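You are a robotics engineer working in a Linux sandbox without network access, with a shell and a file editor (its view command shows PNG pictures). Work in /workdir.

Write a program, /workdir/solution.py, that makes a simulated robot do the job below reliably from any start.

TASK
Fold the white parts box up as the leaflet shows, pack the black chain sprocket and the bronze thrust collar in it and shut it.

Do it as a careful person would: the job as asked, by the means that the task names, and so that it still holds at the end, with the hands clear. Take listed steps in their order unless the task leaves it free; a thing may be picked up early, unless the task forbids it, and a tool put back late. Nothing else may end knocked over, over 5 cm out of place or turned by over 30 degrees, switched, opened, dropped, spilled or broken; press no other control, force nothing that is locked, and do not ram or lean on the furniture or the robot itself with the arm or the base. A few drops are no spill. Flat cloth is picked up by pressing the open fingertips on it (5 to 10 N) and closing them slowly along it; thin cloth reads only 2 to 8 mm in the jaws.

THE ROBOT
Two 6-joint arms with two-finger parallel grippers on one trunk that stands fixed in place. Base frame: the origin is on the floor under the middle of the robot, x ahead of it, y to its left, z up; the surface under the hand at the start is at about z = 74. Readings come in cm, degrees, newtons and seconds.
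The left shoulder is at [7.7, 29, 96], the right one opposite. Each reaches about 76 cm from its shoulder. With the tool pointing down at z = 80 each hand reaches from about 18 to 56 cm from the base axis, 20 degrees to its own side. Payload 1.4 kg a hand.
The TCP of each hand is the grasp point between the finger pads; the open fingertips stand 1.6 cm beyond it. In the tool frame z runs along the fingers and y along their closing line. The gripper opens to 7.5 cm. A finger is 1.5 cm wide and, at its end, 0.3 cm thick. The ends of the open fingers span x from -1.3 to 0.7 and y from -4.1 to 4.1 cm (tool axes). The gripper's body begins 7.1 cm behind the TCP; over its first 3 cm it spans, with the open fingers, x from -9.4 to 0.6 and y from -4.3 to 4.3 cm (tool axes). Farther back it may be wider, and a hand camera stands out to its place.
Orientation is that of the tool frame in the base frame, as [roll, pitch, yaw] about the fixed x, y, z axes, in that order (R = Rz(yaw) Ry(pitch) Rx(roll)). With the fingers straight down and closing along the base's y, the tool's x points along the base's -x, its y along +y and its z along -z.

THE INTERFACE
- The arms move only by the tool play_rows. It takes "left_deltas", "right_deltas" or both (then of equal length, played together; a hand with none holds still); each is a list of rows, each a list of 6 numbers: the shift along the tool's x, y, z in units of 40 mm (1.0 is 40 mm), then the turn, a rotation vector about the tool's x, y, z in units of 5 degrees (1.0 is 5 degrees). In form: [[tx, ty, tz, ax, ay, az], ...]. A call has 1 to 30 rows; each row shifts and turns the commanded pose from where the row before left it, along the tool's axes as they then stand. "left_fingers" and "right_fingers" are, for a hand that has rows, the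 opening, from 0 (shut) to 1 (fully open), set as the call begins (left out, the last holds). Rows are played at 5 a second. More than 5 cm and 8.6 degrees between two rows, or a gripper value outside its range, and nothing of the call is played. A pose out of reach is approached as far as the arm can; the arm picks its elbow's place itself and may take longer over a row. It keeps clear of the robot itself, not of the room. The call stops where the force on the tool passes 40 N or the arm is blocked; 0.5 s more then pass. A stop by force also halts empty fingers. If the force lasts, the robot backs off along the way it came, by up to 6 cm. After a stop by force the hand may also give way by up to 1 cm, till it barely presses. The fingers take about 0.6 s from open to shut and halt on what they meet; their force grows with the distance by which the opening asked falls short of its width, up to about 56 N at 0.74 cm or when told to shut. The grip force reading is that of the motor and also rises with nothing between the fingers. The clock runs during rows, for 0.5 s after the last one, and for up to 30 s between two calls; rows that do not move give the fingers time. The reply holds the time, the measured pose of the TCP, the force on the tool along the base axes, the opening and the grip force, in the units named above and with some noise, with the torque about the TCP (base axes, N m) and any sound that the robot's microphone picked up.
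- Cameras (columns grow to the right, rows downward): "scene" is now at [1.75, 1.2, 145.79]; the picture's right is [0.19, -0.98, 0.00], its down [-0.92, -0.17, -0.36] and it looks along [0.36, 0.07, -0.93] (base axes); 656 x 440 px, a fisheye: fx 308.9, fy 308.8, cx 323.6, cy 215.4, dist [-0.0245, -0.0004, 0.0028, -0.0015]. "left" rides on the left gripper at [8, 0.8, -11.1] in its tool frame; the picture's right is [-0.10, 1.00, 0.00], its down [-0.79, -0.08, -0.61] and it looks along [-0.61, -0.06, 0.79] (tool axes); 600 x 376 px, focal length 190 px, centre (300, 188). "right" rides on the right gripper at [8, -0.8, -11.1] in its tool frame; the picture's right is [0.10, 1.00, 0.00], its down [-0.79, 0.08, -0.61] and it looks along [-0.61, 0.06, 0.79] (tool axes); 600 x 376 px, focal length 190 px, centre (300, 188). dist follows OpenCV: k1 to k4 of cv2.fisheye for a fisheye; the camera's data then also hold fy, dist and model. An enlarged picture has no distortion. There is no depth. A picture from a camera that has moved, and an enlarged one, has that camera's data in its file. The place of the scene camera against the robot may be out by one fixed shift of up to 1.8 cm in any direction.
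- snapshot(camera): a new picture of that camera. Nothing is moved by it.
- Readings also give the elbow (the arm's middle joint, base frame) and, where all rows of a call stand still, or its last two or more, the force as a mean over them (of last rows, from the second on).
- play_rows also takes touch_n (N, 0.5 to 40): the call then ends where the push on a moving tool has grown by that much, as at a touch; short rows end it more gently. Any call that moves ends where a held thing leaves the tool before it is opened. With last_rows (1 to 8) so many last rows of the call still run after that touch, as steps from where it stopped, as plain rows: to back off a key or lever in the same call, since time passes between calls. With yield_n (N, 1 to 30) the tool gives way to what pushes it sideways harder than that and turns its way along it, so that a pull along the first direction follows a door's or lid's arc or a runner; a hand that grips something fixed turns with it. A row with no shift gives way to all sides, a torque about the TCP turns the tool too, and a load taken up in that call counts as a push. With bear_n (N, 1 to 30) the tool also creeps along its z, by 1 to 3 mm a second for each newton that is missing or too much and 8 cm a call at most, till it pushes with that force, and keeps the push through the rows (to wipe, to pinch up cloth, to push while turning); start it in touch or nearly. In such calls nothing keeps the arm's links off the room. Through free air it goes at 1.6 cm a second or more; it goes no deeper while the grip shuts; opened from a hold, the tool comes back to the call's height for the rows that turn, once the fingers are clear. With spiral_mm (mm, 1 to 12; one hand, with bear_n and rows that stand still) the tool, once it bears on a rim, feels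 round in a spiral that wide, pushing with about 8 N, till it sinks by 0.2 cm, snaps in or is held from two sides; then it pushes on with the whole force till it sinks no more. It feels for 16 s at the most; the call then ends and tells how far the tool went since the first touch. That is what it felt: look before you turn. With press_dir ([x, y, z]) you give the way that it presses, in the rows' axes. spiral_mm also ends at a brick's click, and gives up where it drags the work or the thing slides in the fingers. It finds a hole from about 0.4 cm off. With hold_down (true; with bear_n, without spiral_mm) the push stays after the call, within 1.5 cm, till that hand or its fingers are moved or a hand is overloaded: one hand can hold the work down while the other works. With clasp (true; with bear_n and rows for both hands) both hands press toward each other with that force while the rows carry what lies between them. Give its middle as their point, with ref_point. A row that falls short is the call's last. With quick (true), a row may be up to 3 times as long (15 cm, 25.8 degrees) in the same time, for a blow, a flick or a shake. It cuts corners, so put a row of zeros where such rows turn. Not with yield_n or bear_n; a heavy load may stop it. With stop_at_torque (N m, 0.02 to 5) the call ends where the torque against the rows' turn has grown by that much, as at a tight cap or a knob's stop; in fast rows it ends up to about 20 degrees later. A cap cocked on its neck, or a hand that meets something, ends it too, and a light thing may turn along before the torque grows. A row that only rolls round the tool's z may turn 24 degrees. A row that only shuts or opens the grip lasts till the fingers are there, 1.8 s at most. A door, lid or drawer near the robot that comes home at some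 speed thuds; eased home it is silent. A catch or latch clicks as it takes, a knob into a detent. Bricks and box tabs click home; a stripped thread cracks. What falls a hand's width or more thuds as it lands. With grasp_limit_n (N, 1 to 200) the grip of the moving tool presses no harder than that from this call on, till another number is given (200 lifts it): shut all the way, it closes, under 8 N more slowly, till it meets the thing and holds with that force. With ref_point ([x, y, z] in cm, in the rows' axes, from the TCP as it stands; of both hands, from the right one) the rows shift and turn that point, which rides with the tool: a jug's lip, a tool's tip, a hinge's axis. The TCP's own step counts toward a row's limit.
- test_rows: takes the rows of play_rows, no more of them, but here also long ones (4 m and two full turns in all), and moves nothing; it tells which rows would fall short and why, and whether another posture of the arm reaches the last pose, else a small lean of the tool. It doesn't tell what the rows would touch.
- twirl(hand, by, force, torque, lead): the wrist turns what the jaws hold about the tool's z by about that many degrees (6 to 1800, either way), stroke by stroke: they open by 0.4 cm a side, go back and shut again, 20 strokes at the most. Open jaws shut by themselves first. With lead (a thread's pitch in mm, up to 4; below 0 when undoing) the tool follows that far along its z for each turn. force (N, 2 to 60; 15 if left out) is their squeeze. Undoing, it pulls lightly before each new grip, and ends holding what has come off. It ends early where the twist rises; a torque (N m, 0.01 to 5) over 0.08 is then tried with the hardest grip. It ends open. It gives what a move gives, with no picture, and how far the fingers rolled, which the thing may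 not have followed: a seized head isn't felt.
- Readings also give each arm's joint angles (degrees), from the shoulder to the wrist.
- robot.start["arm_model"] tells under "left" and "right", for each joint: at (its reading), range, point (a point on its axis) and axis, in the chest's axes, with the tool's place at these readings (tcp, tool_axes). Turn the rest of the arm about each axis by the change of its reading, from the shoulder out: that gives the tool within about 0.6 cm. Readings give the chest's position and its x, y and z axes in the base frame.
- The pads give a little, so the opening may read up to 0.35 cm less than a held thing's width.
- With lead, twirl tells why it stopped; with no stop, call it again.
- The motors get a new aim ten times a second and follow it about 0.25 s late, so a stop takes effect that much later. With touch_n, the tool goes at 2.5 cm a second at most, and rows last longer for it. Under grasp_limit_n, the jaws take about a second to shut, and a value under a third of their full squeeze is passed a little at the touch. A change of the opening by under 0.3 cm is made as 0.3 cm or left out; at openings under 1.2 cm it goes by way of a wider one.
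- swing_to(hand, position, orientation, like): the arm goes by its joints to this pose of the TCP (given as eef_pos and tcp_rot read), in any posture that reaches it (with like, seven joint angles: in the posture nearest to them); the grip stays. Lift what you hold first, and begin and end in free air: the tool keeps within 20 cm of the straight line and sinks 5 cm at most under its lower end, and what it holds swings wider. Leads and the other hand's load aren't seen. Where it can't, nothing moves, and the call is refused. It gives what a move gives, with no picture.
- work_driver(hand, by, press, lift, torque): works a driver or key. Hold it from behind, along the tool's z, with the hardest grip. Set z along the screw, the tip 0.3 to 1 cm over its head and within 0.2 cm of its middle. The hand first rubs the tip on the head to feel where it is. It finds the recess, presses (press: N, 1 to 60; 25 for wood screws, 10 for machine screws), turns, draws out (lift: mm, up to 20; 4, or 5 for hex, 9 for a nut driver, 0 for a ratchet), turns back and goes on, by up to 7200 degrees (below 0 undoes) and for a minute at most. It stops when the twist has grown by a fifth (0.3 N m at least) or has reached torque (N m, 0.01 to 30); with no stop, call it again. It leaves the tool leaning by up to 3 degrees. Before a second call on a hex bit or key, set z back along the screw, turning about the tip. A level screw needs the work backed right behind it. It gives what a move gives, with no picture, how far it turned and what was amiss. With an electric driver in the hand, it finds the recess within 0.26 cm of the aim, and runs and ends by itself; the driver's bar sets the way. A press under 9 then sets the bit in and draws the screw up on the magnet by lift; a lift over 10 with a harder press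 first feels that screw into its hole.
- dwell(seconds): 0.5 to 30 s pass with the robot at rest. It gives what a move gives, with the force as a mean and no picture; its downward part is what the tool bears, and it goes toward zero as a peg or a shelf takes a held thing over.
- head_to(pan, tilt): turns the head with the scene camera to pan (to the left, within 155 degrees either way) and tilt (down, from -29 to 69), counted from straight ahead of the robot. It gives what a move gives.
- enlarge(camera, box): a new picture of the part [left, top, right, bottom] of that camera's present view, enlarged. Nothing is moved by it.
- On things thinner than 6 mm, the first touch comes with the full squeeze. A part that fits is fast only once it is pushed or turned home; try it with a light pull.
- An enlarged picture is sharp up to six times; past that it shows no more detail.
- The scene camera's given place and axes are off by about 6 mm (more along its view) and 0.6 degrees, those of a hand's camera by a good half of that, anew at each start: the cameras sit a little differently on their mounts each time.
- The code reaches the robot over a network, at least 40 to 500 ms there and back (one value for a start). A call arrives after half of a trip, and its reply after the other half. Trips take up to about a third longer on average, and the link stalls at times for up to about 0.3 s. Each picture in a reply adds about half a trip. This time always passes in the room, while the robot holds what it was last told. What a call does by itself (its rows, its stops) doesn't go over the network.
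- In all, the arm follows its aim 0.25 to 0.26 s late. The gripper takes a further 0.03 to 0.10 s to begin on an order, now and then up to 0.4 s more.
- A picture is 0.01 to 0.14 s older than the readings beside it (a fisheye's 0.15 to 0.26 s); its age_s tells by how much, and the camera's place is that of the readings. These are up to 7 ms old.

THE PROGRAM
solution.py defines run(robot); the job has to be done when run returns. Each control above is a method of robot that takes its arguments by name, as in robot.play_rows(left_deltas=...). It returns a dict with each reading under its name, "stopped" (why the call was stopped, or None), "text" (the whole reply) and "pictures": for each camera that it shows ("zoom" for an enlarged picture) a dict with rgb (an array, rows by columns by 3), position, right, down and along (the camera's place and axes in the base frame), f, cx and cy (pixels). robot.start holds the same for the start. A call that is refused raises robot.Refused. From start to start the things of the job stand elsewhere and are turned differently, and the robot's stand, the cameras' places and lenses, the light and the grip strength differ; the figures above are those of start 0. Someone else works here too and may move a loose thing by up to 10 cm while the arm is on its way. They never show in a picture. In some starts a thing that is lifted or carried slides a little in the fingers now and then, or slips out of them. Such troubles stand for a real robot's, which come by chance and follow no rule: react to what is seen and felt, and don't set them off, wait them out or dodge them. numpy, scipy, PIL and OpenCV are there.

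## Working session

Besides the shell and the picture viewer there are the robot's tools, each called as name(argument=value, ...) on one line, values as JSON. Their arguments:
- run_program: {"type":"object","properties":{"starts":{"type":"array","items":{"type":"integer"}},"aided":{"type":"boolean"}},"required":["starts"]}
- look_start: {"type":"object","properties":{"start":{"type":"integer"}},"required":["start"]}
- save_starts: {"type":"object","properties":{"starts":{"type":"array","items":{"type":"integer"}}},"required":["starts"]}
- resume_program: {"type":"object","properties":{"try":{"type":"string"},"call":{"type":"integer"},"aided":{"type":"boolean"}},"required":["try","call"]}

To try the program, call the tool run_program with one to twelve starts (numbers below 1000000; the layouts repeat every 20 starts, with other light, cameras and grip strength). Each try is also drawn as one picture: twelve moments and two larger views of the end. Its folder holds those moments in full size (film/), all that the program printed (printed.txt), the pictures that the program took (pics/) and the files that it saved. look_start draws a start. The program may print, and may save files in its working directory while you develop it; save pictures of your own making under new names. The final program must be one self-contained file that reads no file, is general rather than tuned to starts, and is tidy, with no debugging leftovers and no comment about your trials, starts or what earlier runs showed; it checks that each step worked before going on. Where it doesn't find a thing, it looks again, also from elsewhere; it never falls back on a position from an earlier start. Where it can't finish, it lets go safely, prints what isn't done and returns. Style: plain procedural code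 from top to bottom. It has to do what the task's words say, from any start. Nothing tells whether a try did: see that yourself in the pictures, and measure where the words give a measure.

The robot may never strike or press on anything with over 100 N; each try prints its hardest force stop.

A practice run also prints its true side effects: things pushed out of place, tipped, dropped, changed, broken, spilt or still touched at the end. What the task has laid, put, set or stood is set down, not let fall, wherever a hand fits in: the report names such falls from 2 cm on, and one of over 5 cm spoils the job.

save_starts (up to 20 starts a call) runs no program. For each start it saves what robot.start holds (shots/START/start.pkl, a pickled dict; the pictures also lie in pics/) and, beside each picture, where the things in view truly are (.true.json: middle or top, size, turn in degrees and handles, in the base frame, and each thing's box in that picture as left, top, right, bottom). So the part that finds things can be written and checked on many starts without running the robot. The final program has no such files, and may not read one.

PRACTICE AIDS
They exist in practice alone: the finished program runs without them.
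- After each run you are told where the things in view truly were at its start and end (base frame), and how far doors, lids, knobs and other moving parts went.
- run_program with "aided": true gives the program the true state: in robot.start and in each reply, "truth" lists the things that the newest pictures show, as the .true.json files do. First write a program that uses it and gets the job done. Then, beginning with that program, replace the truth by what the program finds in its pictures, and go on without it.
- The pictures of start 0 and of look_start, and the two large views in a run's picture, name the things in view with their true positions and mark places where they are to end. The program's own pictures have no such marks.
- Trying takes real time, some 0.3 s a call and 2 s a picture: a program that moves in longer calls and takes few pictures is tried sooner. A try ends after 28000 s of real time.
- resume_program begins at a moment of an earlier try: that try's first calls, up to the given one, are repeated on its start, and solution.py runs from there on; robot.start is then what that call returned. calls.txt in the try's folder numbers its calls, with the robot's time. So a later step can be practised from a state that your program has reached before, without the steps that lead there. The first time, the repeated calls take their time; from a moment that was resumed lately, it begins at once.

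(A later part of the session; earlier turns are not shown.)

```bash
cd /workdir && cat src/d_vision.py src/e_plan.py
```

```text
# ---------------------------------------------------------------- seeing the box

def make_view(name, picture):
    """A picture, its camera's data and the state of the arms as it was taken."""
    red, green, blue = np.moveaxis(picture["rgb"].astype(np.float32), 2, 0)
    return SimpleNamespace(
        name=name, rgb=picture["rgb"], dist=picture.get("dist"),
        white=cv2.GaussianBlur(np.maximum(np.minimum(green, blue) - 0.5 * red, 0), (0, 0), 0.6),
        f=np.array([picture["f"], picture.get("fy", picture["f"])]),
        centre=np.array([picture["cx"], picture["cy"]]) - 0.5,
        p=np.array(picture["position"], float),
        R=Rotation.from_matrix(np.array([picture[k] for k in ("right", "down", "along")]).T).as_matrix(),
        arms={arm.hand: (arm.q, arm.sent - arm.q, arm.opening) for arm in S.arms.values()})


def link_angles(arm, q, pull, x):
    """Where the links truly are when the motors read q and are pulled that far further."""
    return q + x[MOUNT[arm.hand]][:6] + sag(arm, q) - BACKLASH * np.clip(pull, -0.03, 0.03)


def turning(axes, pivots):
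    """Twists (turn, then shift of the origin) of rotations about these lines."""
    return np.c_[axes, np.cross(pivots, axes)]


def shifting(axes):
    return np.c_[0 * axes, axes]


def camera_pose(view, x):
    """The camera's true place and axes, and how each entry of the estimate would move it."""
    twists, mount = np.zeros((len(x), 6)), x[MOUNT[view.name]][-6:]
    if view.name == "scene":
        eye, axes, frame = view.p + mount[:3], matrix(mount[3:]) @ view.R, np.eye(3)
        twists[PLAY] = np.r_[shifting(frame) * 5, turning(frame, eye) * 0.05]
    else:
        arm, (q, pull, _) = S.arms[view.name], view.arms[view.name]
        _, _, p, R = forward(arm, q)
        points, joint_axes, tcp, frame = forward(arm, link_angles(arm, q, pull, x) + x[PLAY])
        eye = tcp + frame @ ((view.p - p) @ R + mount[:3])
        axes = frame @ matrix(mount[3:]) @ R.T @ view.R
        twists[PLAY] = twists[MOUNT[view.name]][:6] = turning(joint_axes, points)
    twists[MOUNT[view.name]][-6:] = np.r_[shifting(frame.T), turning(frame.T, eye)]
    return eye, axes, twists


def project(view, eye, axes, points):
    x, y, z = np.moveaxis((points - eye) @ axes, -1, 0)
    if view.dist is None:
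        scale = 1 / np.maximum(z, 0.1)
    else:
        r = np.maximum(np.hypot(x, y), 1e-9)
        t = np.arctan2(r, z)
        scale = t * np.polyval([*view.dist[::-1], 1], t * t) / r
    return np.stack([x * scale, y * scale], -1) * view.f + view.centre


def sample(image, pixels):
    return map_coordinates(image, [pixels[..., 1], pixels[..., 0]], order=1, mode="nearest")


def in_plain_view(view, x, eye, points, pixels):
    """Which points lie in the picture and are hidden by neither arm."""
    height, width = view.white.shape
    free = np.all((pixels > 4) & (pixels < [width - 5, height - 5]), -1) & ~behind_fingers(view, pixels)
    rays = (points - eye) / norm(points - eye)[..., None]
    for hand, (q, pull, opening) in view.arms.items():
        if hand != view.name:
            centres, radii = balls(S.arms[hand], link_angles(S.arms[hand], q, pull, x), opening)
            along = np.clip(rays @ (centres - eye).T, 0, norm(points - eye)[..., None])
            free &= np.all(norm(centres - eye) ** 2 - along ** 2 > (radii + 0.8) ** 2, -1)
    return free


def behind_fingers(view, pixels):
    """Which pixels of a hand's camera its own gripper may fill."""
    rows, across = pixels[..., 1], abs(pixels[..., 0] - 300)
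    if view.name == "scene":
        return np.zeros(rows.shape, bool)
    half_width = np.interp(rows, [150, 200, 240, 275, 376], [12, 38, 70, 125, 135])
    opening = view.arms[view.name][2]
    between = (rows < 238) & (across < 6.3 * opening - 8)
    return (rows > 150) & (across < half_width + 9 * opening) & ~between


def panels_on_rays(frames, eye, points, margin):
    """Whether another panel lies before, or behind, each rim point as seen from the eye."""
    before, behind = np.zeros((2, len(points)), bool)
    for k, (R, t) in enumerate(zip(*frames[:2])):
        start, rays = (eye - t) @ R, (points - eye) @ R
        reach = -start[2] / np.where(abs(rays[:, 2]) < 1e-6, 1e-6, rays[:, 2])
        outline = np.array(PANELS[NAMES[k]][3])
        sides = np.roll(outline, -1, axis=0) - outline
        outward = sides[:, ::-1] * [1, -1] / norm(sides)[:, None]
        beyond = (start + rays * reach[:, None])[:, :2] @ outward.T - (outline * outward).sum(1)
        hit = (beyond.max(1) < margin) & (EDGE_PANEL != k) & (reach > 0)
        before |= hit & (reach < 1)
        behind |= hit & (reach >= 1)
    return before, behind


def edges_in_view(view, x, doubtful=()):
    """The rims that should show as steps from white to dark, but for those that doubtful creases move."""
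    frames, (eye, axes, twists) = panel_frames(x), camera_pose(view, x)
    R = frames[0][EDGE_PANEL]
    points = np.einsum("nij,nj->ni", R, EDGE) + frames[1][EDGE_PANEL]
    outward, to_eye = np.einsum("nij,nj->ni", R, EDGE_OUT), (eye - points) / norm(eye - points)[:, None]
    face = R[:, :, 2] * np.sign(np.where(EDGE_FOLDED, (to_eye * R[:, :, 2]).sum(1), EDGE[:, 2]))[:, None]
    face_on, cut_on = (to_eye * face).sum(1), (to_eye * outward).sum(1)
    darkward = outward * face_on[:, None] - face * cut_on[:, None]
    rounded = points + 1.1 * HALF_CARD * darkward * (EDGE_FOLDED / norm(darkward))[:, None]
    pixels = project(view, eye, axes, points)
    slopes = np.stack([project(view, eye, axes, points + 0.01 * e) - pixels for e in np.eye(3)], -1) * 100
    along = np.einsum("nij,nj->ni", slopes, np.cross(face, outward))
    across = along[:, ::-1] * [1, -1] / (norm(along)[:, None] + 1e-9)
    across *= np.sign(np.einsum("ni,nij,nj->n", across, slopes, darkward))[:, None]
    gradient = np.einsum("ni,nij->nj", across, slopes)
    cut_width = -2 * HALF_CARD * (gradient * face).sum(1)
    beside = 2.5 * gradient / (norm(gradient)[:, None] ** 2 + 1e-9)
    hidden = panels_on_rays(frames, eye, rounded, 0.15)[0]
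    covered, backed = panels_on_rays(frames, eye, rounded + beside, 0.15)
    white = (face_on > 0.15) | panels_on_rays(frames, eye, points - beside, -0.15)[1]
    on_table = eye[0] + to_eye[:, 0] * (eye[2] - TABLE) / -np.maximum(to_eye[:, 2], 0.01) > S.table_edge + 2
    clear = ~hidden & ~covered & ~MOVES[:, [NAMES.index(name) for name in doubtful]].any(1)[EDGE_PANEL]
    lit = ~EDGE_FOLDED | (face[:, 2] > 0.5) | (points[:, 2] > TABLE + 5.4)
    outline = clear & (face_on > 0.15) & ~backed & on_table & lit
    seen = (outline | clear & white & (cut_width > 1.5) & ~EDGE_FOLDED) & ((points - eye) @ axes[:, 2] > 2)
    seen &= in_plain_view(view, x, eye, points, pixels)
    box = np.zeros_like(twists)
    box[:2], box[2:17] = shifting(np.eye(3)[:2]), turning(*frames[2:])
    wrench = np.c_[np.cross(points, gradient), gradient]
    jacobian = wrench @ (box - twists).T
    jacobian[:, CREASES] *= MOVES[EDGE_PANEL, 1:]
    return SimpleNamespace(seen=seen, outline=outline, points=points, outward=outward, pixels=pixels,
                           across=across, jacobian=jacobian)


def find_steps(view, pixels, across, reach):
    """The offset and height of the best step from white to dark within reach of each pixel."""
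    half = max(2, int(reach / 2))
    offsets = np.arange(-2 * reach - half, 2 * reach + half + 1) * 0.5
    line, along = pixels[:, None] + across[:, None] * offsets[:, None], across[:, None, ::-1] * [1, -1]
    profiles = np.mean([sample(view.white, line + k * along) for k in (-2, 0, 2)], 0)
    kernel = np.r_[np.ones(half), 0, -np.ones(half)] / half
    steps = np.lib.stride_tricks.sliding_window_view(profiles, len(kernel), axis=1) @ kernel
    offsets = offsets[half:-half]
    best = np.clip((steps * (1 - 0.3 * (offsets / reach) ** 2)).argmax(1), 1, len(offsets) - 2)
    low, peak, high = (steps[np.arange(len(best)), best + k] for k in (-1, 0, 1))
    return offsets[best] + np.clip(0.25 * (low - high) / np.minimum(low - 2 * peak + high, -1e-6), -0.5, 0.5), peak


def fit(view, x, prior, covariance, reaches, doubtful=()):
    """Moves the estimate x until the edges lie on the picture's. Also tells which of them do."""
    trust = np.linalg.inv(covariance)
    for reach in reaches:
        edges = edges_in_view(view, x, doubtful)
        offset, height = find_steps(view, edges.pixels, edges.across, reach)
        found = edges.seen & (height > max(8, 0.3 * np.percentile(np.r_[0, height[edges.seen]], 80)))
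        J, change = edges.jacobian, np.zeros(len(x))
        for scale in np.maximum(0.5, reach * 0.5 * 0.7 ** np.arange(5)):
            weight = 0.15 * found / (1 + ((offset - J @ change) / scale) ** 2) ** 2 / scale ** 2
            information = (J.T * weight) @ J + trust
            change = np.linalg.solve(information, (J.T * weight) @ offset + trust @ (prior - x))
        x = x + change
    return x, np.linalg.inv(information), edges.seen, found & (abs(offset - J @ change) < 1)


def start_estimate(x, y, yaw):
    hand = np.r_[np.radians([2, 2, 2, 2.5, 2.5, 2.5]), 0.35, 0.3, 0.4, np.radians([0.4] * 3)]
    S.x = np.r_[x, y, yaw, np.zeros(50)]
    S.cov = np.diag(np.r_[2, 2, 0.05, [0.002] * 14, hand, hand, [1.2] * 3, [0.012] * 3, [1] * 6] ** 2)


def loosen(slots, spread):
    """Makes the estimate that much less sure of these entries."""
    S.cov[slots, slots] += np.diag(np.broadcast_to(np.square(spread), np.shape(S.x[slots])))


def fingertip_pixel(view, expected):
    """The apex of the dark finger that points up the picture near this pixel, or None."""
    corner = np.round(expected).astype(int) - 16
    patch = view.rgb[corner[1]:corner[1] + 36, corner[0]:corner[0] + 33, 0].astype(np.float32)
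    patch = cv2.GaussianBlur(cv2.resize(patch, None, fx=4, fy=4, interpolation=cv2.INTER_CUBIC), (0, 0), 2)
    finger, ground = np.percentile(patch[-8:], 10), np.median(patch)
    labels = cv2.connectedComponents((patch < (finger + ground) / 2).astype(np.uint8))[1]
    rows, columns = np.nonzero(labels == labels[-1, patch[-1].argmin()])
    if ground < 1.6 * finger or rows.min() < 4 or np.sum(rows == rows.min() + 12) > 28:
        return None
    return corner + (np.array([columns[rows < rows.min() + 5].mean(), rows.min() - 0.5]) - 1.5) / 4


def fit_fingertips(view):
    """Places a hand's camera against its own fingertips."""
    arm, slots = S.arms[view.name], np.r_[MOUNT[view.name]][6:]
    _, _, p, R = forward(arm, link_angles(arm, *view.arms[arm.hand][:2], S.x) + S.x[PLAY])
    for side in (-1, 1):
        tip = p + R @ (APEX * [1, side, 1] + [0, side * arm.opening / 2, 0])
        expected, *moved = [project(view, *camera_pose(view, x)[:2], tip)
                            for x in [S.x, *(S.x + 1e-4 * np.eye(len(S.x))[slots])]]
        found = fingertip_pixel(view, expected)
        if found is not None:
            J = np.zeros((2, len(S.x)))
            J[:, slots] = (moved - expected).T / 1e-4
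            gain = S.cov @ J.T @ np.linalg.inv(J @ S.cov @ J.T + 0.4 ** 2 * np.eye(2))
            S.x, S.cov = S.x + gain @ (found - expected), S.cov - gain @ J @ S.cov


APEX = np.array([0.6, 0.15, 1.6])


def search_pose(view, x, shift, turn, step, doubtful=()):
    """Tries the box in all places this near to x; gives the one where its outline shows best."""
    edges, (eye, axes, _) = edges_in_view(view, x, doubtful), camera_pose(view, x)
    chosen = np.nonzero(edges.outline & ((EDGE_PANEL > 0) | (step < 0.6)))[0][::2]
    rim = edges.points[chosen] - [*x[:2], 0]
    outward = edges.outward[chosen] * np.where(EDGE_PANEL[chosen] > 0, 0.8 * step, 0.24)[:, None]
    rows, columns = np.indices(view.white.shape)
    light = np.pad(np.log(view.white + 5), 1, constant_values=np.nan)
    light[1:-1, 1:-1][behind_fingers(view, np.stack([columns, rows], -1))] = np.nan
    steps = np.arange(-(shift // step), shift // step + 1) * step
    places = np.stack(np.meshgrid(steps, steps, [0]), -1).reshape(-1, 1, 3)
    best, pose = -np.inf, x[POSE]
    for yaw in np.arange(-(turn // (3 * step)), turn // (3 * step) + 1) * 3 * step:
        sides = []
        for side in (-1.3, 1):
            points = (rim + side * outward) @ spin(2, np.radians(yaw)).T + places + [*x[:2], 0]
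            pixels = np.clip(project(view, eye, axes, points) + 1.5, 0, np.array(light.shape[::-1]) - 1).astype(int)
            sides.append(light[pixels[..., 1], pixels[..., 0]])
        score = np.nansum(np.clip(sides[0] - sides[1], -0.2, 0.4) - 0.1, 1) - 0.05 * norm(places[:, 0])
        if score.max() - 0.01 * abs(yaw) > best:
            best, pose = score.max() - 0.01 * abs(yaw), x[POSE] + places[score.argmax(), 0] + [0, 0, np.radians(yaw)]
    return np.r_[pose, x[3:]]


def search_angles(view, x, ranges):
    """Tries these creases at all angles in their ranges; gives the estimate where the edges show best."""
    grid = list(product(*[np.linspace(low, high, int((high - low) / 3) + 1) for low, high in ranges.values()]))
    trials, heights = np.tile(x, (len(grid), 1)), []
    trials[:, [SLOT[name] for name in ranges]] = np.radians(grid)
    for trial in trials:
        edges = edges_in_view(view, trial)
        offset, height = find_steps(view, edges.pixels[edges.seen], edges.across[edges.seen], 3)
        heights.append(height * np.exp(-(offset / 2.5) ** 2))
    full = 0.7 * np.percentile(np.concatenate(heights + [[15]]), 90)
    scores = [np.sum(np.clip(height / full, 0, 1) - 0.4) for height in heights]
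    return trials[np.argmax(scores - 1.5 * abs(trials - x).sum(1))]


def forget(slots, spread):
    S.cov[slots] = S.cov[:, slots] = 0
    loosen(slots, spread)


def match(view, creases, cov, roughly):
    """A new estimate that suits the picture, with the share of the edges that it finds."""
    x, prior, cov = S.x.copy(), S.x.copy(), cov.copy()
    if roughly:
        x = fit(view, search_pose(view, x, 6, 9, 0.75), prior, cov, (16, 12))[0]
    elif cov[0, 0] > 0.5:
        x = search_pose(view, x, min(5, 2 * cov[0, 0] ** 0.5), 100 * cov[2, 2] ** 0.5, 0.5, creases)
    x = fit(view, x, prior, cov, (9, 5, 3), creases)[0]
    for wall in dict.fromkeys(lineage(name)[-2] for name in creases):
        x = search_angles(view, x, {name: creases[name] for name in creases if wall in lineage(name)})
    for slot in map(SLOT.get, creases):
        prior[slot] = x[slot]
        cov[slot] = cov[:, slot] = 0
        cov[slot, slot] = 0.01
    x, cov, seen, good = fit(view, x, prior, cov, (4, 3, 2))
    return SimpleNamespace(x=x, cov=cov, good=good, share=good.sum() / max(seen.sum(), 50))


def see(view, creases, roughly=False):
    """Updates the estimate from a picture; creases gives ranges for those whose angles are in doubt."""
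    S.x[PLAY] = 0
    forget(PLAY, np.radians([0.1, 0.1, 0.1, 0.25, 0.25, 0.25]))
    loosen(CREASES, 0.02 * (S.x[CREASES] > 0.1))
    best = match(view, creases, S.cov, roughly)
    if best.share < 0.8:
        loosen(POSE, [1.5, 1.5, 0.07])
        best = max(best, match(view, creases, S.cov, roughly), key=lambda found: found.share)
    if best.share < (0.55 if angle("front") > 45 else 0.68):
        return False
    S.x, S.cov, S.good, S.share = best.x, best.cov, best.good, best.share
    return True


# ---------------------------------------------------------------- placing the box within the arms' reach

def room_gap(points):
    """Distance from the robot's own base plate, from the leaflet and from the higher bench at the table's end."""
    x, y, z = np.moveaxis(points, -1, 0)
    plate = np.stack([x - 17, z - 86.5], -1)
    plate = norm(np.maximum(plate, 0)) + np.minimum(plate.max(-1), 0)
    along, behind, up = np.moveaxis((points - S.leaflet.foot) @ S.leaflet.axes, -1, 0)
    leaflet = np.max([-behind, abs(along) - S.leaflet.half_width, up - 32], 0) - 0.7
    return np.min([plate, leaflet, np.max([S.table_edge + 26 - x, y - S.table_end - 3, z - 100], 0)], 0)


def parts_gap(points):
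    """Distance from the parts that lie on the table."""
    gaps = [norm(points - [*place, TABLE]) - 2.8 for place in S.parts]
    return np.min(gaps + [np.full(points.shape[:-1], 99)], 0)


def blank_rims(boxes):
    """Points along the blank's edges with the box in each of these places."""
    turns, shifts = panel_frames(np.r_[0, 0, 0, S.x[3:]])[:2]
    rim = (np.einsum("nij,nj->ni", turns[EDGE_PANEL], EDGE) + shifts[EDGE_PANEL])[::8]
    return (spin(2, boxes[:, None, 2]) @ rim[..., None])[..., 0] + np.c_[boxes[:, :2], 0 * boxes[:, 0]][:, None]


def margins(way, boxes):
    """How easily (1 is enough) the arms take a way's poses with the box in each of these places."""
    turn, shift = spin(2, boxes[:, None, 2]), np.c_[boxes[:, :2], np.full(len(boxes), TABLE)][:, None]
    aims = []
    for arm, poses, _ in way.poses:
        points, R = map(np.array, zip(*poses))
        aims.append(aims_for(arm, (turn @ points[..., None])[..., 0] + shift, turn @ R))
    margin = np.min([slack(arm, q).min(1) / 4 for (arm, _, _), q in zip(way.poses, aims)], 0)
    for group in np.array_split(np.nonzero(margin > 0)[0], len(boxes) // 100 + 1):
        if not len(group):
            continue
        bodies = [balls(arm, q[group], opening) for (arm, _, opening), q in zip(way.poses, aims)]
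        gaps = [(np.minimum(room_gap(centres), parts_gap(centres)) - radii).min((1, 2)) for centres, radii in bodies]
        if len(bodies) == 2:
            (a, radii), (b, _) = bodies
            gaps.append((norm(a[:, :, :, None] - b[:, :, None]) - radii[:, None] - radii).min((1, 2, 3)) - 4.5)
        margin[group] = np.minimum(margin[group], np.min(gaps, 0))
    return margin


def blank_margins(boxes):
    """How well (1 is enough) the blank lies on the table and clear of other things in these places."""
    points = blank_rims(boxes)
    height = points[..., 2] - TABLE
    under_plate = np.where(height < 4, 5, 1) * (points[..., 0] < 25)
    gaps = np.minimum(room_gap(points + under_plate[..., None] * [1, 0, 0]), parts_gap(points) - 1.2 - 0.9 * height)
    spine = spin(2, boxes[:, None, 2])[..., :2, :2] @ np.array(mirrored([(6, -14), (6, 24)]))[..., None]
    on_table = spine[..., 0] + boxes[:, None, :2] - [S.table_edge, S.table_end]
    return np.minimum(gaps.min(1), on_table.min((1, 2)))


SLIP = 0.2  # how much farther pressing fingertips go than the blank under them


def walls_up():
    return [s for s in (-1, 1) if angle(("side", s)) > 60]


def ways_to_shift():
    """Holds for moving the box: on a side wall or, while there is none, on its floor."""
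    holds = [(np.array([s * 8, 0, 3.2]), pointing(heading)) for s in walls_up() for heading in (90, 270)]
    holds = holds or [(np.array([0, 0, 0.3]), pointing(heading)) for heading in (0, 90, 180, 270)]
    return [SimpleNamespace(arm=arm, hold=(point, R), ready=(np.r_[point[:2], 9], R),
                            poses=[(arm, [(point, R), (np.r_[point[:2], 9], R)], 6)])
            for arm in S.arms.values() for point, R in holds]


def drag(way, goal):
    """Slides the flat blank there under the open fingertips."""
    shift, press = np.r_[goal[:2] - S.x[:2], 0], 9
    touch_down(way.arm, way.hold, press)
    way.arm.force = 0.6 * press * shift / max(norm(shift), 3) - [0, 0, press]
    S.x[POSE] += (1 + SLIP) * shift
    move(way.arm, [way.hold])
    move(way.arm, [way.hold], force=[0, 0, -press], rows=2)
    move(way.arm, [(way.hold[0] + [0, 0, 0.3], way.hold[1])], force=[0, 0, 0], rows=2)
    S.x[POSE] -= SLIP * shift
    forget(POSE, [2.2, 2.2, 0.1])


def carry(way, goal):
    """Slides and turns the box there by a side wall."""
    move(way.arm, [way.hold], opening=5)
    move(way.arm, [way.hold], opening=0, rows=4, grasp_limit_n=45)
    if way.arm.opening > 1:
        raise Failed("the side wall isn't in the fingers")
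    S.x[POSE] = goal
    move(way.arm, [way.hold], turn_speed=20)
    move(way.arm, [way.hold], opening=4, rows=2)
    forget(POSE, [1.2, 1.2, 0.07])


def station(ways):
    """The best of these ways to do a step, after moving the box to where there is a good one."""
    for moves in range(6):
        here = S.x[None, POSE]
        ease = [margins(way, here)[0] for way in ways]
        if min(max(ease), blank_margins(here)[0] + 1.5) > (1, 0.7, 0.5)[min(moves, 2)] or angle("back") > 40:
            return ways[np.argmax(ease)]
        yaws = S.x[2] + np.radians(np.arange(-48, 49, 8) if walls_up() else 0)
        boxes = np.stack(np.meshgrid(np.arange(26, 47, 1.5), np.arange(-12, 36, 3.0), yaws), -1).reshape(-1, 3)
        boxes = boxes[(blank_margins(boxes) > 0.7) & (blank_margins((boxes + here) / 2) > min(0, *blank_margins(here)))]
        holds = ways_to_shift()
        ends = boxes + (0 if walls_up() else SLIP) * (boxes - here)
        reach = np.array([np.minimum(margins(hold, ends), margins(hold, here)) for hold in holds])
        suited = reach.max(0) > 0.7
        score = 100 * suited - 0.025 * norm(boxes[:, :2] - here[:, :2]) - abs(boxes[:, 2] - here[:, 2])
        for step, weight in zip([ways] + S.next_steps, (1, 0.5, 0.5, 0.5, 0.5)):
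            ease = np.max([margins(way, boxes[suited]) for way in step], 0)
            score[suited] += weight * np.clip(ease, -10 * (step is ways), 2.5)
            suited[suited] = ease > 1.5
        hold = holds[reach[:, score.argmax()].argmax()]
        travel(hold.arm, *hold.ready, OPEN)
        look(hold.arm)
        (carry if walls_up() else drag)(hold, boxes[score.argmax()])
        move(hold.arm, [hold.ready])
        look(hold.arm)
    raise Failed("the box can't be brought within reach")


def arrive(ways):
    """The way to do a step, with its hand over its place and the box seen from there."""
    for _ in range(3):
        last = S.way if S.doubt and any(way is S.way for way in ways) else None
        S.way = way = last or station(ways)
        travel(way.arm, *way.ready, OPEN)
        look(way.arm)
        if margins(way, S.x[None, POSE])[0] > 0.45 or angle("back") > 40:
            return way
    raise Failed("the box doesn't stay within reach")
```

```bash
cd /workdir && cat src/f_look.py src/g_fold.py src/m_steps.py src/n_main.py src/z_run.py; cat dev/dbg1*
```

```text
# ---------------------------------------------------------------- looking about

HEAD_POSES = ((10, 62), (-10, 55), (30, 68))  # pan and tilt


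def picture(camera):
    return make_view(camera, S.robot.snapshot(camera=camera)["pictures"][camera])


def overview(pan, tilt):
    """A picture of the table from the head, with both arms out of the way."""
    for arm in S.arms.values():
        park(arm)
    read(S.robot.head_to(pan=pan, tilt=tilt))
    return picture("scene")


def from_above(view, xs, ys, height=0):
    """The picture's colours on a level grid over the table, the grid, and where it is in view."""
    points = np.stack(np.meshgrid(xs, ys, TABLE + height, indexing="ij"), -1)[:, :, 0]
    eye, axes, _ = camera_pose(view, S.x)
    pixels = project(view, eye, axes, points)
    colours = cv2.remap(view.rgb, pixels.astype(np.float32), None, cv2.INTER_LINEAR) + 5.0
    return colours, points[..., :2], in_plain_view(view, S.x, eye, points, pixels)


def largest(mask):
    mask = cv2.morphologyEx(mask.astype(np.uint8), cv2.MORPH_OPEN, np.ones((3, 3)))
    _, labels, stats, _ = cv2.connectedComponentsWithStats(mask, connectivity=4)
    if len(stats) < 2:
        raise Failed("the table and the leaflet aren't seen")
    return labels == 1 + stats[1:, cv2.CC_STAT_AREA].argmax()


def survey(view):
    """Finds the table's near and right edges and the leaflet's foot, by their tints beside the blank's."""
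    colours, grid, _ = from_above(view, np.arange(8, 85, 0.5), np.arange(-55, 65, 0.5))
    warmth = colours[..., 0] / colours[..., 2]
    warmth /= np.median(warmth[norm(grid - S.x[:2]) < 7])
    wood = largest(warmth > 1.3)
    S.table_edge = np.percentile(grid[wood.argmax(0), 0, 0][wood.sum(0) > 40], 30)
    S.table_end = np.median(grid[0, wood.argmax(1), 1][wood.sum(1) > 40])
    hull = cv2.convexHull(grid[largest((warmth < 0.87) & (grid[..., 0] > S.table_edge + 10))].astype(np.float32))
    corners = cv2.approxPolyDP(hull, 1.2, True)[:, 0]
    sides = np.roll(corners, -1, axis=0) - corners
    k = np.argmin(sides[:, 1] + corners[:, 0] + sides[:, 0] / 2)
    S.leaflet = SimpleNamespace(foot=np.r_[corners[k] + sides[k] / 2, TABLE], half_width=norm(sides[k]) / 2 + 2,
                                axes=spin(2, np.arctan2(sides[k, 1], sides[k, 0])) @ spin(0, np.radians(-20)))


def find_discs(view, xs, ys, least=0.22):
    """The places of round, dark things of the parts' size on the table, the plainest first."""
    colours, grid, free = from_above(view, xs, ys, 0.5)
    light = np.log(colours)
    across, along = np.meshgrid(*[np.arange(-4.5, 4.6, xs[1] - xs[0])] * 2)
    radius, sector = np.hypot(across, along), np.arctan2(across, along) // (np.pi / 4) % 8

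    def mean(image, zone):
        return cv2.filter2D(image, -1, zone / zone.sum(), borderType=cv2.BORDER_REPLICATE)

    inside = [mean(light, (abs(radius - 1.9) < 0.6) & (sector == k)) for k in range(8)]
    around = [mean(light, (abs(radius - 3.4) < 0.6) & (sector == k)) for k in range(8)]
    contrast = np.sort(np.minimum(np.subtract(around, inside), 1), 0)
    score = (contrast[:2].mean(0) + contrast.mean(0)).max(-1) / 2 * (mean(free * 1.0, radius < 3.2) > 0.9)
    places = []
    while score.max() > least and len(places) < 3:
        best = grid.reshape(-1, 2)[score.argmax()]
        weight = np.maximum(score - 0.8 * score.max(), 0) * (norm(grid - best) < 2)
        places.append((grid * weight[..., None]).sum((0, 1)) / weight.sum())
        score[norm(grid - best) < 5] = 0
    return places


def find_box(shift, turn):
    """Finds the box from the head, up to so many cm and degrees from where it is thought to be."""
    for pan, tilt in HEAD_POSES:
        view, before = overview(pan, tilt), S.x.copy()
        S.x = search_pose(view, S.x, shift, turn, 1.4, S.doubt)
        forget(POSE, [2, 2, 0.08])
        if see(view, S.doubt):
            S.doubt, S.way = {name: (angle(name) - 15, angle(name) + 15) for name in S.doubt}, None
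            return view
        S.x = before
    raise Failed("the box isn't found")


def find_parts(count):
    """Finds up to so many parts on the table from the head, and lists the darker one first."""
    S.parts = []
    for pan, tilt in HEAD_POSES * (count > 0):
        view = overview(pan, tilt)
        places = find_discs(view, np.arange(S.table_edge, 75, 0.4), np.arange(S.table_end, 55, 0.4))
        places = [place for place in places if room_gap(np.r_[place, TABLE]) > 1 and norm(place - S.x[:2]) > 9][:count]
        places.sort(key=lambda place: from_above(view, *(place[:, None] + np.arange(-2, 2.1)))[0][..., 0].mean())
        S.parts = max(S.parts, places, key=len)
        if len(places) == count:
            return


def look(arm):
    """Finds the box and the angles of the creases in doubt in a new picture of this hand's camera."""
    if not see(picture(arm.hand), S.doubt):
        raise Failed("the box isn't seen")
    S.doubt = {}


def calibrate(arm):
    """Learns how a hand and its camera are off their readings, by looking at the blank in several ways."""
    side, found = -arm.sign, 0
    middle = np.array([31, side * np.clip(side * S.x[1], -2, 28), TABLE + 10])
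    for shift, turn, lean, towards in (([0, 3, 3], 0, 0, 0), ([3, 6, 0], -70, 15, 180), ([-1, 0, 0], 15, 20, 90),
                                       ([-2, 5, -2], -80, 15, 0)):
        glide(arm, aims_for(arm, middle + np.multiply(shift, [1, side, 1]),
                            pointing(180 + side * turn, lean, side * towards)), opening=OPEN)
        view = picture(arm.hand)
        fit_fingertips(view)
        found += see(view, {}, roughly=found < 2)
    park(arm)
    if found < 2:
        raise Failed(f"the {arm.hand} hand's camera doesn't make out the blank")


def get_ready(robot):
    """Parks the arms and finds the things on the table."""
    S.robot, S.arms = robot, {hand: make_arm(robot.start, hand) for hand in HANDS}
    S.safe_height, S.next_steps, S.parts, S.doubt, S.way, S.heard = 8, [], [], {}, None, ""
    S.table_edge, S.table_end, S.leaflet = 10, -100, SimpleNamespace(foot=0, axes=np.eye(3), half_width=0)
    read(robot.start)
    start_estimate(38, 15, 0)
    for arm in S.arms.values():
        swing(arm, parked(arm, 0))
    survey(find_box(22, 180))
    find_parts(2)
    if len(S.parts) < 2:
        raise Failed("a part isn't found")


# ---------------------------------------------------------------- folding flaps that lie on the table

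KEPT = 0.59  # the share of a bend that a crease keeps when it has been held for some seconds
HOLD_ROWS = 22
MOST_LEAN = 42
PINCH_LEAN = -12


def arc(start, end, step=5.5):
    return np.linspace(start, end, int(abs(end - start) / step) + 2)


def expect(name, degrees):
    """Notes about where a crease should now rest, and that the box may have shifted."""
    S.x[SLOT[name]] = np.radians(degrees)
    loosen(POSE, [0.75, 0.75, 0.03])


def leaning(work, lean):
    """The tool with its fingers closing across the crease and its top leaning inwards."""
    return pointing(work.heading, lean, np.degrees(np.arctan2(-work.out[1], -work.out[0])))


def slope(work, degrees):
    return work.out * np.cos(np.radians(degrees)) + [0, 0, np.sin(np.radians(degrees))]


def pinned(work, inside, lean, opening, up=0):
    """The pose with the inner fingertip on the card, that far inside the crease."""
    point = work.origin - inside * work.out + [0, 0, 2 * HALF_CARD + up]
    return point + slope(work, lean) * opening / 2, leaning(work, lean)


def on_flap(work, radius, degrees):
    """The pose with the fingers along the flap."""
    return work.origin + [0, 0, HALF_CARD] + radius * slope(work, degrees), leaning(work, degrees - 90)


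def ways_to_fold(name, low_only=False):
    """Each hand and heading that might work across this flap's crease."""
    _, at, out, outline = PANELS[name]
    ways, out = [], np.array([*out, 0.0])
    for arm in S.arms.values():
        for heading in (90, 270) if out[0] else (0, 180):
            along = [0, 22 * (name[0] == "wing"), 0] + 3.2 * (name == "flap") * pointing(heading)[:, 0]
            work = SimpleNamespace(arm=arm, name=name, heading=heading, out=out, origin=along + [*at, 0],
                                   length=((np.array(outline) - at) @ out[:2]).max())
            poses = [pinned(work, 1, -7, OPEN), pinned(work, 2, -3, OPEN, 10), pinned(work, 1, MOST_LEAN, 6.5)]
            if not low_only:
                poses += [on_flap(work, r, 90 + PINCH_LEAN) for r in (2, 8)] + [pinned(work, 4.4, 32, 1.5)]
                poses += [on_flap(work, 2.5, 90 + MOST_LEAN), round_edge(work, 22)[0]]
            work.poses, work.ready = [(arm, poses, 6)], poses[1]
            ways.append(work)
    return ways


def pin(work, inside, lean, force):
    """Sets the open fingers across the flap and presses the inner one on the card."""
    move(work.arm, [pinned(work, inside, lean, OPEN, up) for up in (6, 1)], opening=OPEN)
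    move(work.arm, [pinned(work, inside, lean, OPEN)], speed=2, force=[0, 0, -force], rows=6)


def prise(work, most):
    """Pins the blank with one fingertip and levers a low flap up with the other, at most to this angle."""
    arm, start = work.arm, angle(work.name)
    reach = work.length * np.cos(np.radians(start))
    inside, lean = OPEN - 0.55 - reach, np.interp(start, [0, 15], [-5, -1])
    pin(work, inside, lean, 23)
    narrowest = np.cos(np.radians([MOST_LEAN, most - MOST_LEAN])) @ [inside, work.length]
    move(arm, [pinned(work, inside, lean, OPEN - 0.55)], rows=4, opening=narrowest, grasp_limit_n=10)
    gap = max(arm.opening, work.length + 0.5)
    inside = gap - reach
    move(arm, [pinned(work, inside, 4, gap - 0.1)], turn_speed=5)
    poses = [pinned(work, inside, x, gap - x / 60) for x in arc(4, MOST_LEAN)]
    move(arm, poses, force=[0, 0, -19])
    move(arm, poses[-1:], force=[0, 0, -14], rows=HOLD_ROWS)
    move(arm, [pinned(work, inside, 36, OPEN)], opening=OPEN, force=[0, 0, -4], rows=3)
    move(arm, [pinned(work, inside, 15, OPEN, 4)], force=[0, 0, 0])
    expect(work.name, 25)


def round_edge(work, degrees):
    """The pose with the fingers round the edge of a flap at this angle, their opening and their depth."""
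    R, edge = leaning(work, PINCH_LEAN), on_flap(work, work.length, degrees)[0]
    depth = np.clip(edge[2] - 1, 1, 2.3)
    gap = depth * np.tan(np.radians(90 + PINCH_LEAN - degrees)) + 0.4
    return (edge + depth * R[:, 2] - slope(work, PINCH_LEAN) * gap / 2, R), gap + 2, depth


def bend(work, top):
    """Pinches a raised flap by its edge and bends it that far. Tells whether the fingers got hold of it."""
    (tips, R), opening, depth = round_edge(work, angle(work.name))
    arm, radius = work.arm, work.length - depth
    move(arm, [(tips - (depth + 2) * R[:, 2], R), (tips, R)], opening=opening)
    move(arm, [(tips, R)], opening=0, rows=4, grasp_limit_n=20)
    if arm.opening > 1:
        move(arm, [(tips, R)], opening=opening, rows=2)
        move(arm, [(tips - (depth + 2) * R[:, 2], R)])
        return False
    move(arm, [on_flap(work, radius, x) for x in arc(90 + PINCH_LEAN, top)], force=[0, 0, -4], opening=0, grasp_limit_n=45)
    move(arm, [on_flap(work, radius, top)], rows=HOLD_ROWS)
    move(arm, [on_flap(work, radius, x) for x in arc(top, 90 + PINCH_LEAN)], force=[0, 0, 0])
    move(arm, [on_flap(work, radius, 90 + PINCH_LEAN)], opening=4, rows=2)
    move(arm, [on_flap(work, work.length + 1, 90 + PINCH_LEAN)])
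    expect(work.name, KEPT * top)
    return True


def press_over(work, top):
    """Pins the blank with one fingertip, closes the other over a standing flap and holds it bent."""
    arm = work.arm
    inside = min(OPEN - 0.8 - work.length * np.cos(np.radians(angle(work.name))), 4.5)
    pin(work, inside, 0, 16)
    for degrees, lean, rows in ((90, 15, 3), (122, 32, 3), (top, 32, 30), (122, 32, 3), (70, 10, 3)):
        a, b = np.radians([degrees, lean])
        gap = inside * np.cos(b) + work.length * np.cos(a - b)
        if degrees > 90 + lean:
            gap = (inside * np.sin(a) + HALF_CARD * (1 + np.cos(a))) / np.sin(a - b)
        move(arm, [pinned(work, inside, lean, gap)], opening=gap - 0.2, rows=rows, grasp_limit_n=30)
    move(arm, [pinned(work, inside, 10, gap, 0.5), pinned(work, inside, 0, gap, 6)], force=[0, 0, 0])
    expect(work.name, KEPT * top)


def fold_flap(ways, least, most=172):
    """Raises a flap off the table and overbends it, at most so far, until it stays at no less than this angle."""
    name, top, too_low = ways[0].name, None, 38
    for _ in range(12):
        work = arrive(ways)
        start = angle(name)
        if start > least:
            return
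        S.doubt = {name: (0, 120)}
        if start < too_low:
            prise(work, most)
        elif start < 56:
            too_low = too_low if bend(work, min(most, 90 + MOST_LEAN)) else 56
        else:
            top = min(top + (least + 5 - start) / KEPT if top else (least + 5) / KEPT, most)
            press_over(work, top)
    raise Failed(f"the {name} won't stay up")


# ---------------------------------------------------------------- the job

def list_steps():
    """Each step's name, its function, the ways to do it and the angles for its flap."""
    far = 1 if np.cos(S.x[2]) > 0 else -1
    steps = [("creasing the inner wall", fold_flap, ways_to_fold("inner", low_only=True), 15)]
    steps += [("raising a side wall", fold_flap, ways_to_fold(("side", s)), 74) for s in (far, -far)]
    steps += [("turning an ear in", fold_ear, ways_to_turn(("ear", s, t), on_blank(*hold)))
              for t, hold in ((-1, (20, 10)), (1, (-10.5, -30))) for s in (-far, far)]
    steps += [("rolling the front wall", roll_front, ways_to_roll())]
    steps += [("folding a wing", fold_flap, ways_to_fold(("wing", s)), 89) for s in (far, -far)]
    # The flap is left springy: by pressing on the front wall it keeps the lid shut.
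    steps += [("folding the lid's flap", fold_flap, ways_to_fold("flap"), 50, 108)]
    steps += [("checking the back ears", mend_ears, [])]
    return steps + [("packing the parts", pack, ways_to_pack()), ("shutting the lid", shut_lid, ways_to_shut())]


def let_go():
    """Eases both hands off whatever they touch and parks them."""
    for arm in sorted(S.arms.values(), key=lambda arm: arm.force[2], reverse=True):
        if arm.loaded and arm.opening > 2:
            point, R = pose_at(arm, arm.aim)
            with suppress(Failed):
                move(arm, [to_box(np.r_[point[:2], TABLE + HUB_GRIP], R)], touch_n=8)
        arm.loaded, (point, R) = False, pose_at(arm, arm.aim)
        if point[2] < TABLE + S.safe_height - 0.5:
            with suppress(Failed):
                move(arm, [to_box(point, R)], opening=arm.opening + 2.5, force=[0, 0, 0], rows=3)
                move(arm, [to_box(point - R[:, 2] * min(4, TABLE + S.safe_height - point[2]), R)])
            with suppress(Failed):
                rise(arm, S.safe_height + 1)
        with suppress(Failed):
            park(arm)
        swing(arm, parked(arm, 0))


def attempt(step, *arguments):
    """Does a step; where it goes wrong, lets go, finds everything anew and tries again."""
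    for tries_left in (3, 2, 1, 0):
        try:
            return step(*arguments)
        except Failed as trouble:
            if not tries_left:
                raise
            print(f"{trouble}; trying again")
            let_go()
            with suppress(Failed):
                find_box(12, 30)
            find_parts(len(S.parts))


def run(robot):
    to_do = ["folding the box", "packing the parts", "shutting the lid"]
    try:
        get_ready(robot)
        for arm in S.arms.values():
            attempt(calibrate, arm)
        attempt(put_aside)
        steps = list_steps()
        for k, (_, step, *arguments) in enumerate(steps):
            to_do = [name for name, *_ in steps[k:]]
            S.next_steps = [ways for _, _, ways, *_ in steps[k + 1:] if ways]
            attempt(step, *arguments)
        print("The box is folded, packed and shut.")
    except (Failed, robot.Refused) as trouble:
        print(f"Stopped, because {trouble}. Not done: {', '.join(to_do)}.")
    with suppress(Failed, robot.Refused):
        let_go()
import sys, base64, zlib
LOG=[]; CALLS=[0]
class Counting:
    def __init__(s,r): s.r=r; s.Refused=r.Refused; s.start=r.start
    def __getattr__(s,n):
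        def f(**k):
            CALLS[0]+=1; r=getattr(s.r,n)(**k)
            if 'truth' in r: S.truth={t['name']:t for t in r['truth']}
            return r
        return f
_read=read
def read(reply):
    for l in reply['text'].split('\n'):
        if not l.startswith(('left_','right_','chest','head','time_s','left joints','right joints','stops so far')): trace('  >>',l[:200])
    S.time=reply['time_s']; S.grip={h:reply[h+'_gripper_force'] for h in HANDS}
    if 'out of reach' in reply['text']: trace('SHORT ROW')
    return _read(reply)
TN={'front':'front wall','top':'wall top','inner':'inner wall','back':'back wall','lid':'lid','flap':'lid flap'}
for s,a in ((-1,'left'),(1,'right')):
    TN['side',s]=a+' side'; TN['wing',s]=a+' lid wing'; TN['ear',s,-1]=a+' front ear'; TN['ear',s,1]=a+' back ear'
def short(n): return n if isinstance(n,str) else n[0][0]+''.join('-+'[k>0] for k in n[1:])
def true_x():
    x=S.x.copy(); T=getattr(S,'truth',{}); b=T.get('white parts box')
    for n,t in TN.items():
        if 'white parts box '+t in T: x[SLOT[n]]=np.radians(T['white parts box '+t]['now'])
    if b: x[:3]=b['centre'][0],b['centre'][1],np.radians(b['yaw'])
    else:
        _,_,ax,pv=panel_frames(np.r_[0,0,0,x[3:]])
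        for n in ('back','front','lid','inner','flap'):
            t=T.get('white parts box '+TN[n])
            if t:
                k=NAMES.index(n); x[2]=np.arctan2(t['axis'][1],t['axis'][0])-np.arctan2(ax[k][1],ax[k][0]); x[:2]=t['pivot'][:2]-(spin(2,x[2])@pv[k])[:2]; break
    if x[SLOT['front']]<0.8 and 'white parts box wall top' in T and 'white parts box inner wall' in T: x[SLOT['inner']]+=x[SLOT['top']]; x[SLOT['top']]=0
    x[2]=S.x[2]+(x[2]-S.x[2]+np.pi)%(2*np.pi)-np.pi
    return x
def state():
    T=getattr(S,'truth',{}); b=T.get('white parts box')
    return ' '.join(f"{short(n)}={T['white parts box '+t]['now']:.0f}" for n,t in TN.items() if 'white parts box '+t in T and abs(T['white parts box '+t]['now'])>1.5)+(f" B{b['centre']},{b['yaw']:.0f},{b['tilt']}" if b else '')
TRACE=open('trace.txt','w')
def trace(*a): print(*a,file=TRACE,flush=True)
def say(tag,out=False):
    trace('==',f'{S.time:.0f} #{CALLS[0]}',tag,state())
    if out: print(f'{S.time:.0f} #{CALLS[0]}',tag,state())
def savelog(): pickle.dump((S.arms,LOG,S.table_edge),open('log.pkl','wb'))
_play=play
def play(arm,aims,**k):
    try: r=None; _play(arm,aims,**k); r=True
    except Failed as e: r=False; err=e
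    f=sys._getframe(1)
    while f.f_code.co_name in('move','glide','<listcomp>'): f=f.f_back
    at=k.get('at',TIP); aim=(pose_at(arm,arm.aim,at)[0]-[S.x[0],S.x[1],TABLE])@spin(2,S.x[2])
    trace(f'#{CALLS[0]} {f.f_code.co_name}:{f.f_lineno-f.f_code.co_firstlineno}',arm.hand[0],aim.round(1),'d',(where(arm,at)-aim).round(1),'F',(arm.felt@spin(2,S.x[2])).round(),f'op {arm.opening:.2f} g {S.grip[arm.hand]:.0f}','' if r else 'STOP',state())
    if not r: raise err
_see=see
def see(view,creases,roughly=False):
    x0,c0=S.x.copy(),S.cov.copy(); t=time.time(); ok=_see(view,creases,roughly); xt=true_x(); d=S.x-xt; LOG.append((view,x0.copy(),c0.copy(),creases,xt,roughly))
    wrong={short(n):round(float(np.degrees(d[SLOT[n]])),1) for n in NAMES[1:] if abs(d[SLOT[n]])>0.035}
    msg=f"  look {len(LOG)-1} #{CALLS[0]} {view.name[0]} ok={ok} {S.good.sum() if ok else 0}/{S.share if ok else 0:.2f} dpose {d[:2].round(1)} {np.degrees(d[2]):.1f} {wrong} {time.time()-t:.1f}s "+state(); trace(msg)
    if AIDED and (not ok and S.cov[0,0]>2.2 or ok and  (norm(d[:2])>3 or abs(d[2])>0.08 or abs(np.delete(d,[SLOT['top'],SLOT['inner']])[3:15]).max()>0.15)):
        trace('VISION RESET'); S.x,S.cov=x0,c0; S.x[:17]=xt[:17]; S.x[:2]+=getattr(S,'off',0); S.x[PLAY]=0; forget(POSE,[.3,.3,.02]); forget(CREASES,.02); forget(PLAY,0.003)
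        S.x,S.cov,_,S.good=fit(view,S.x,S.x,S.cov,(8,5,3,2)); S.share=0; return True
    if ok: S.off=d[:2]
    return ok
AIDED=True; RETRY=False; SCENE_TAGS=(); SCENES=[]
def keep_scene():
    v=overview(10,62); SCENES.append((v,S.x.copy(),S.cov.copy(),true_x(),list(S.parts),S.table_edge,S.table_end,S.leaflet)); pickle.dump((S.arms,SCENES),open('scenes.pkl','wb'))
_print=print
def print(*a,**k):
    _print(*a,**k)
    if 'file' not in k: _print('PRINT',f'#{CALLS[0]}',*a,file=TRACE,flush=True)
def wrap(name):
    f=globals()[name]
    def g(*a,**k):
        r=f(*a,**k); say(name+' '+' '.join(short(x.name) + ' '+x.arm.hand[0] if hasattr(x,'name') and hasattr(x,'arm') else str(np.round(x,1)) for x in a if hasattr(x,'name') or isinstance(x,(int,float,np.ndarray)))); return r
    globals()[name]=g
for n in 'drag carry prise bend press_over fold_ear roll_front let_go pack lift_lid swing_lid tuck_flap press_home shut_lid'.split():
    if n in globals(): wrap(n)
def zoom(cen=(0,0,3),size=110):
    if not hasattr(S,'scene'): S.scene=make_view('scene',S.robot.snapshot(camera='scene')['pictures']['scene'])
    q=project(S.scene,S.scene.p,S.scene.R,to_room(cen,np.eye(3))[0])
    S.robot.enlarge(camera='scene',box=[int(q[0]-size/2),int(q[1]-size/2),int(q[0]+size/2),int(q[1]+size/2)])
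def checkpoint(tag):
    keep={k:v for k,v in vars(S).items() if k not in('robot','scene','seen','way','heard','next_steps')}
    pickle.dump((keep,CALLS[0]),open(f'ck_{tag}.pkl','wb')); say('CHECKPOINT '+tag); savelog()
def restore(robot,blob):
    keep,CALLS[0]=pickle.loads(zlib.decompress(base64.b64decode(blob))); vars(S).update(keep); S.robot=Counting(robot); S.way=None; S.heard=''; S.next_steps=[]; read(robot.start)
    for a in S.arms.values(): a.loaded=False
    S.parts=[getattr(p,'place',p) for p in S.parts if not getattr(p,'packed',False)]
def begin(robot):
    global T0; T0=time.time()
    try:
        get_ready(Counting(robot))
        for arm in S.arms.values(): attempt(calibrate,arm)
        P=[S.truth[k]['centre'][:2] for k in ('black chain sprocket','bronze thrust collar') if k in getattr(S,'truth',{})]
        trace('room',S.table_edge,S.table_end,S.leaflet.foot,S.leaflet.half_width,S.leaflet.axes[:,0],S.parts,P)
        for h in HANDS: trace("mount",S.x[MOUNT[h]][6:9],np.degrees(S.x[MOUNT[h]][9:]),np.degrees(S.x[MOUNT[h]][:6]))
        attempt(put_aside); trace('parts',S.parts); checkpoint('0')
    finally: savelog()
def resync(robot, blob, call):
    restore(robot, blob); CALLS[0] = call; S.next_steps=[]
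    read(robot.start)
    for arm in S.arms.values():
        p, R = forward(arm, arm.q)[2:]
        swing(arm, inverse(arm, p + [0, 0, 1], R))
    S.robot.snapshot(camera='scene'); read(S.robot.dwell(seconds=0.5)); S.x[:17] = true_x()[:17]
def do_steps(first=0,last=99):
    steps=list_steps()
    try:
        for k,(_,do,ways,*goal) in enumerate(steps):
            if first<=k<last:
                S.next_steps=[step[2] for step in steps[k+1:] if step[2]]
                if RETRY: attempt(do,ways,*goal)
                else: do(ways,*goal)
                S.next_steps=[]
                if k+1 in SCENE_TAGS: keep_scene()
                checkpoint(str(k+1))
    finally: savelog()

def finish(body):
    try: body()
    except Failed as e: print('FAILED',e)
    with suppress(Failed): let_go(); keep_scene()
    say('end',True); print('real',round(time.time()-T0))
T0=time.time()
```

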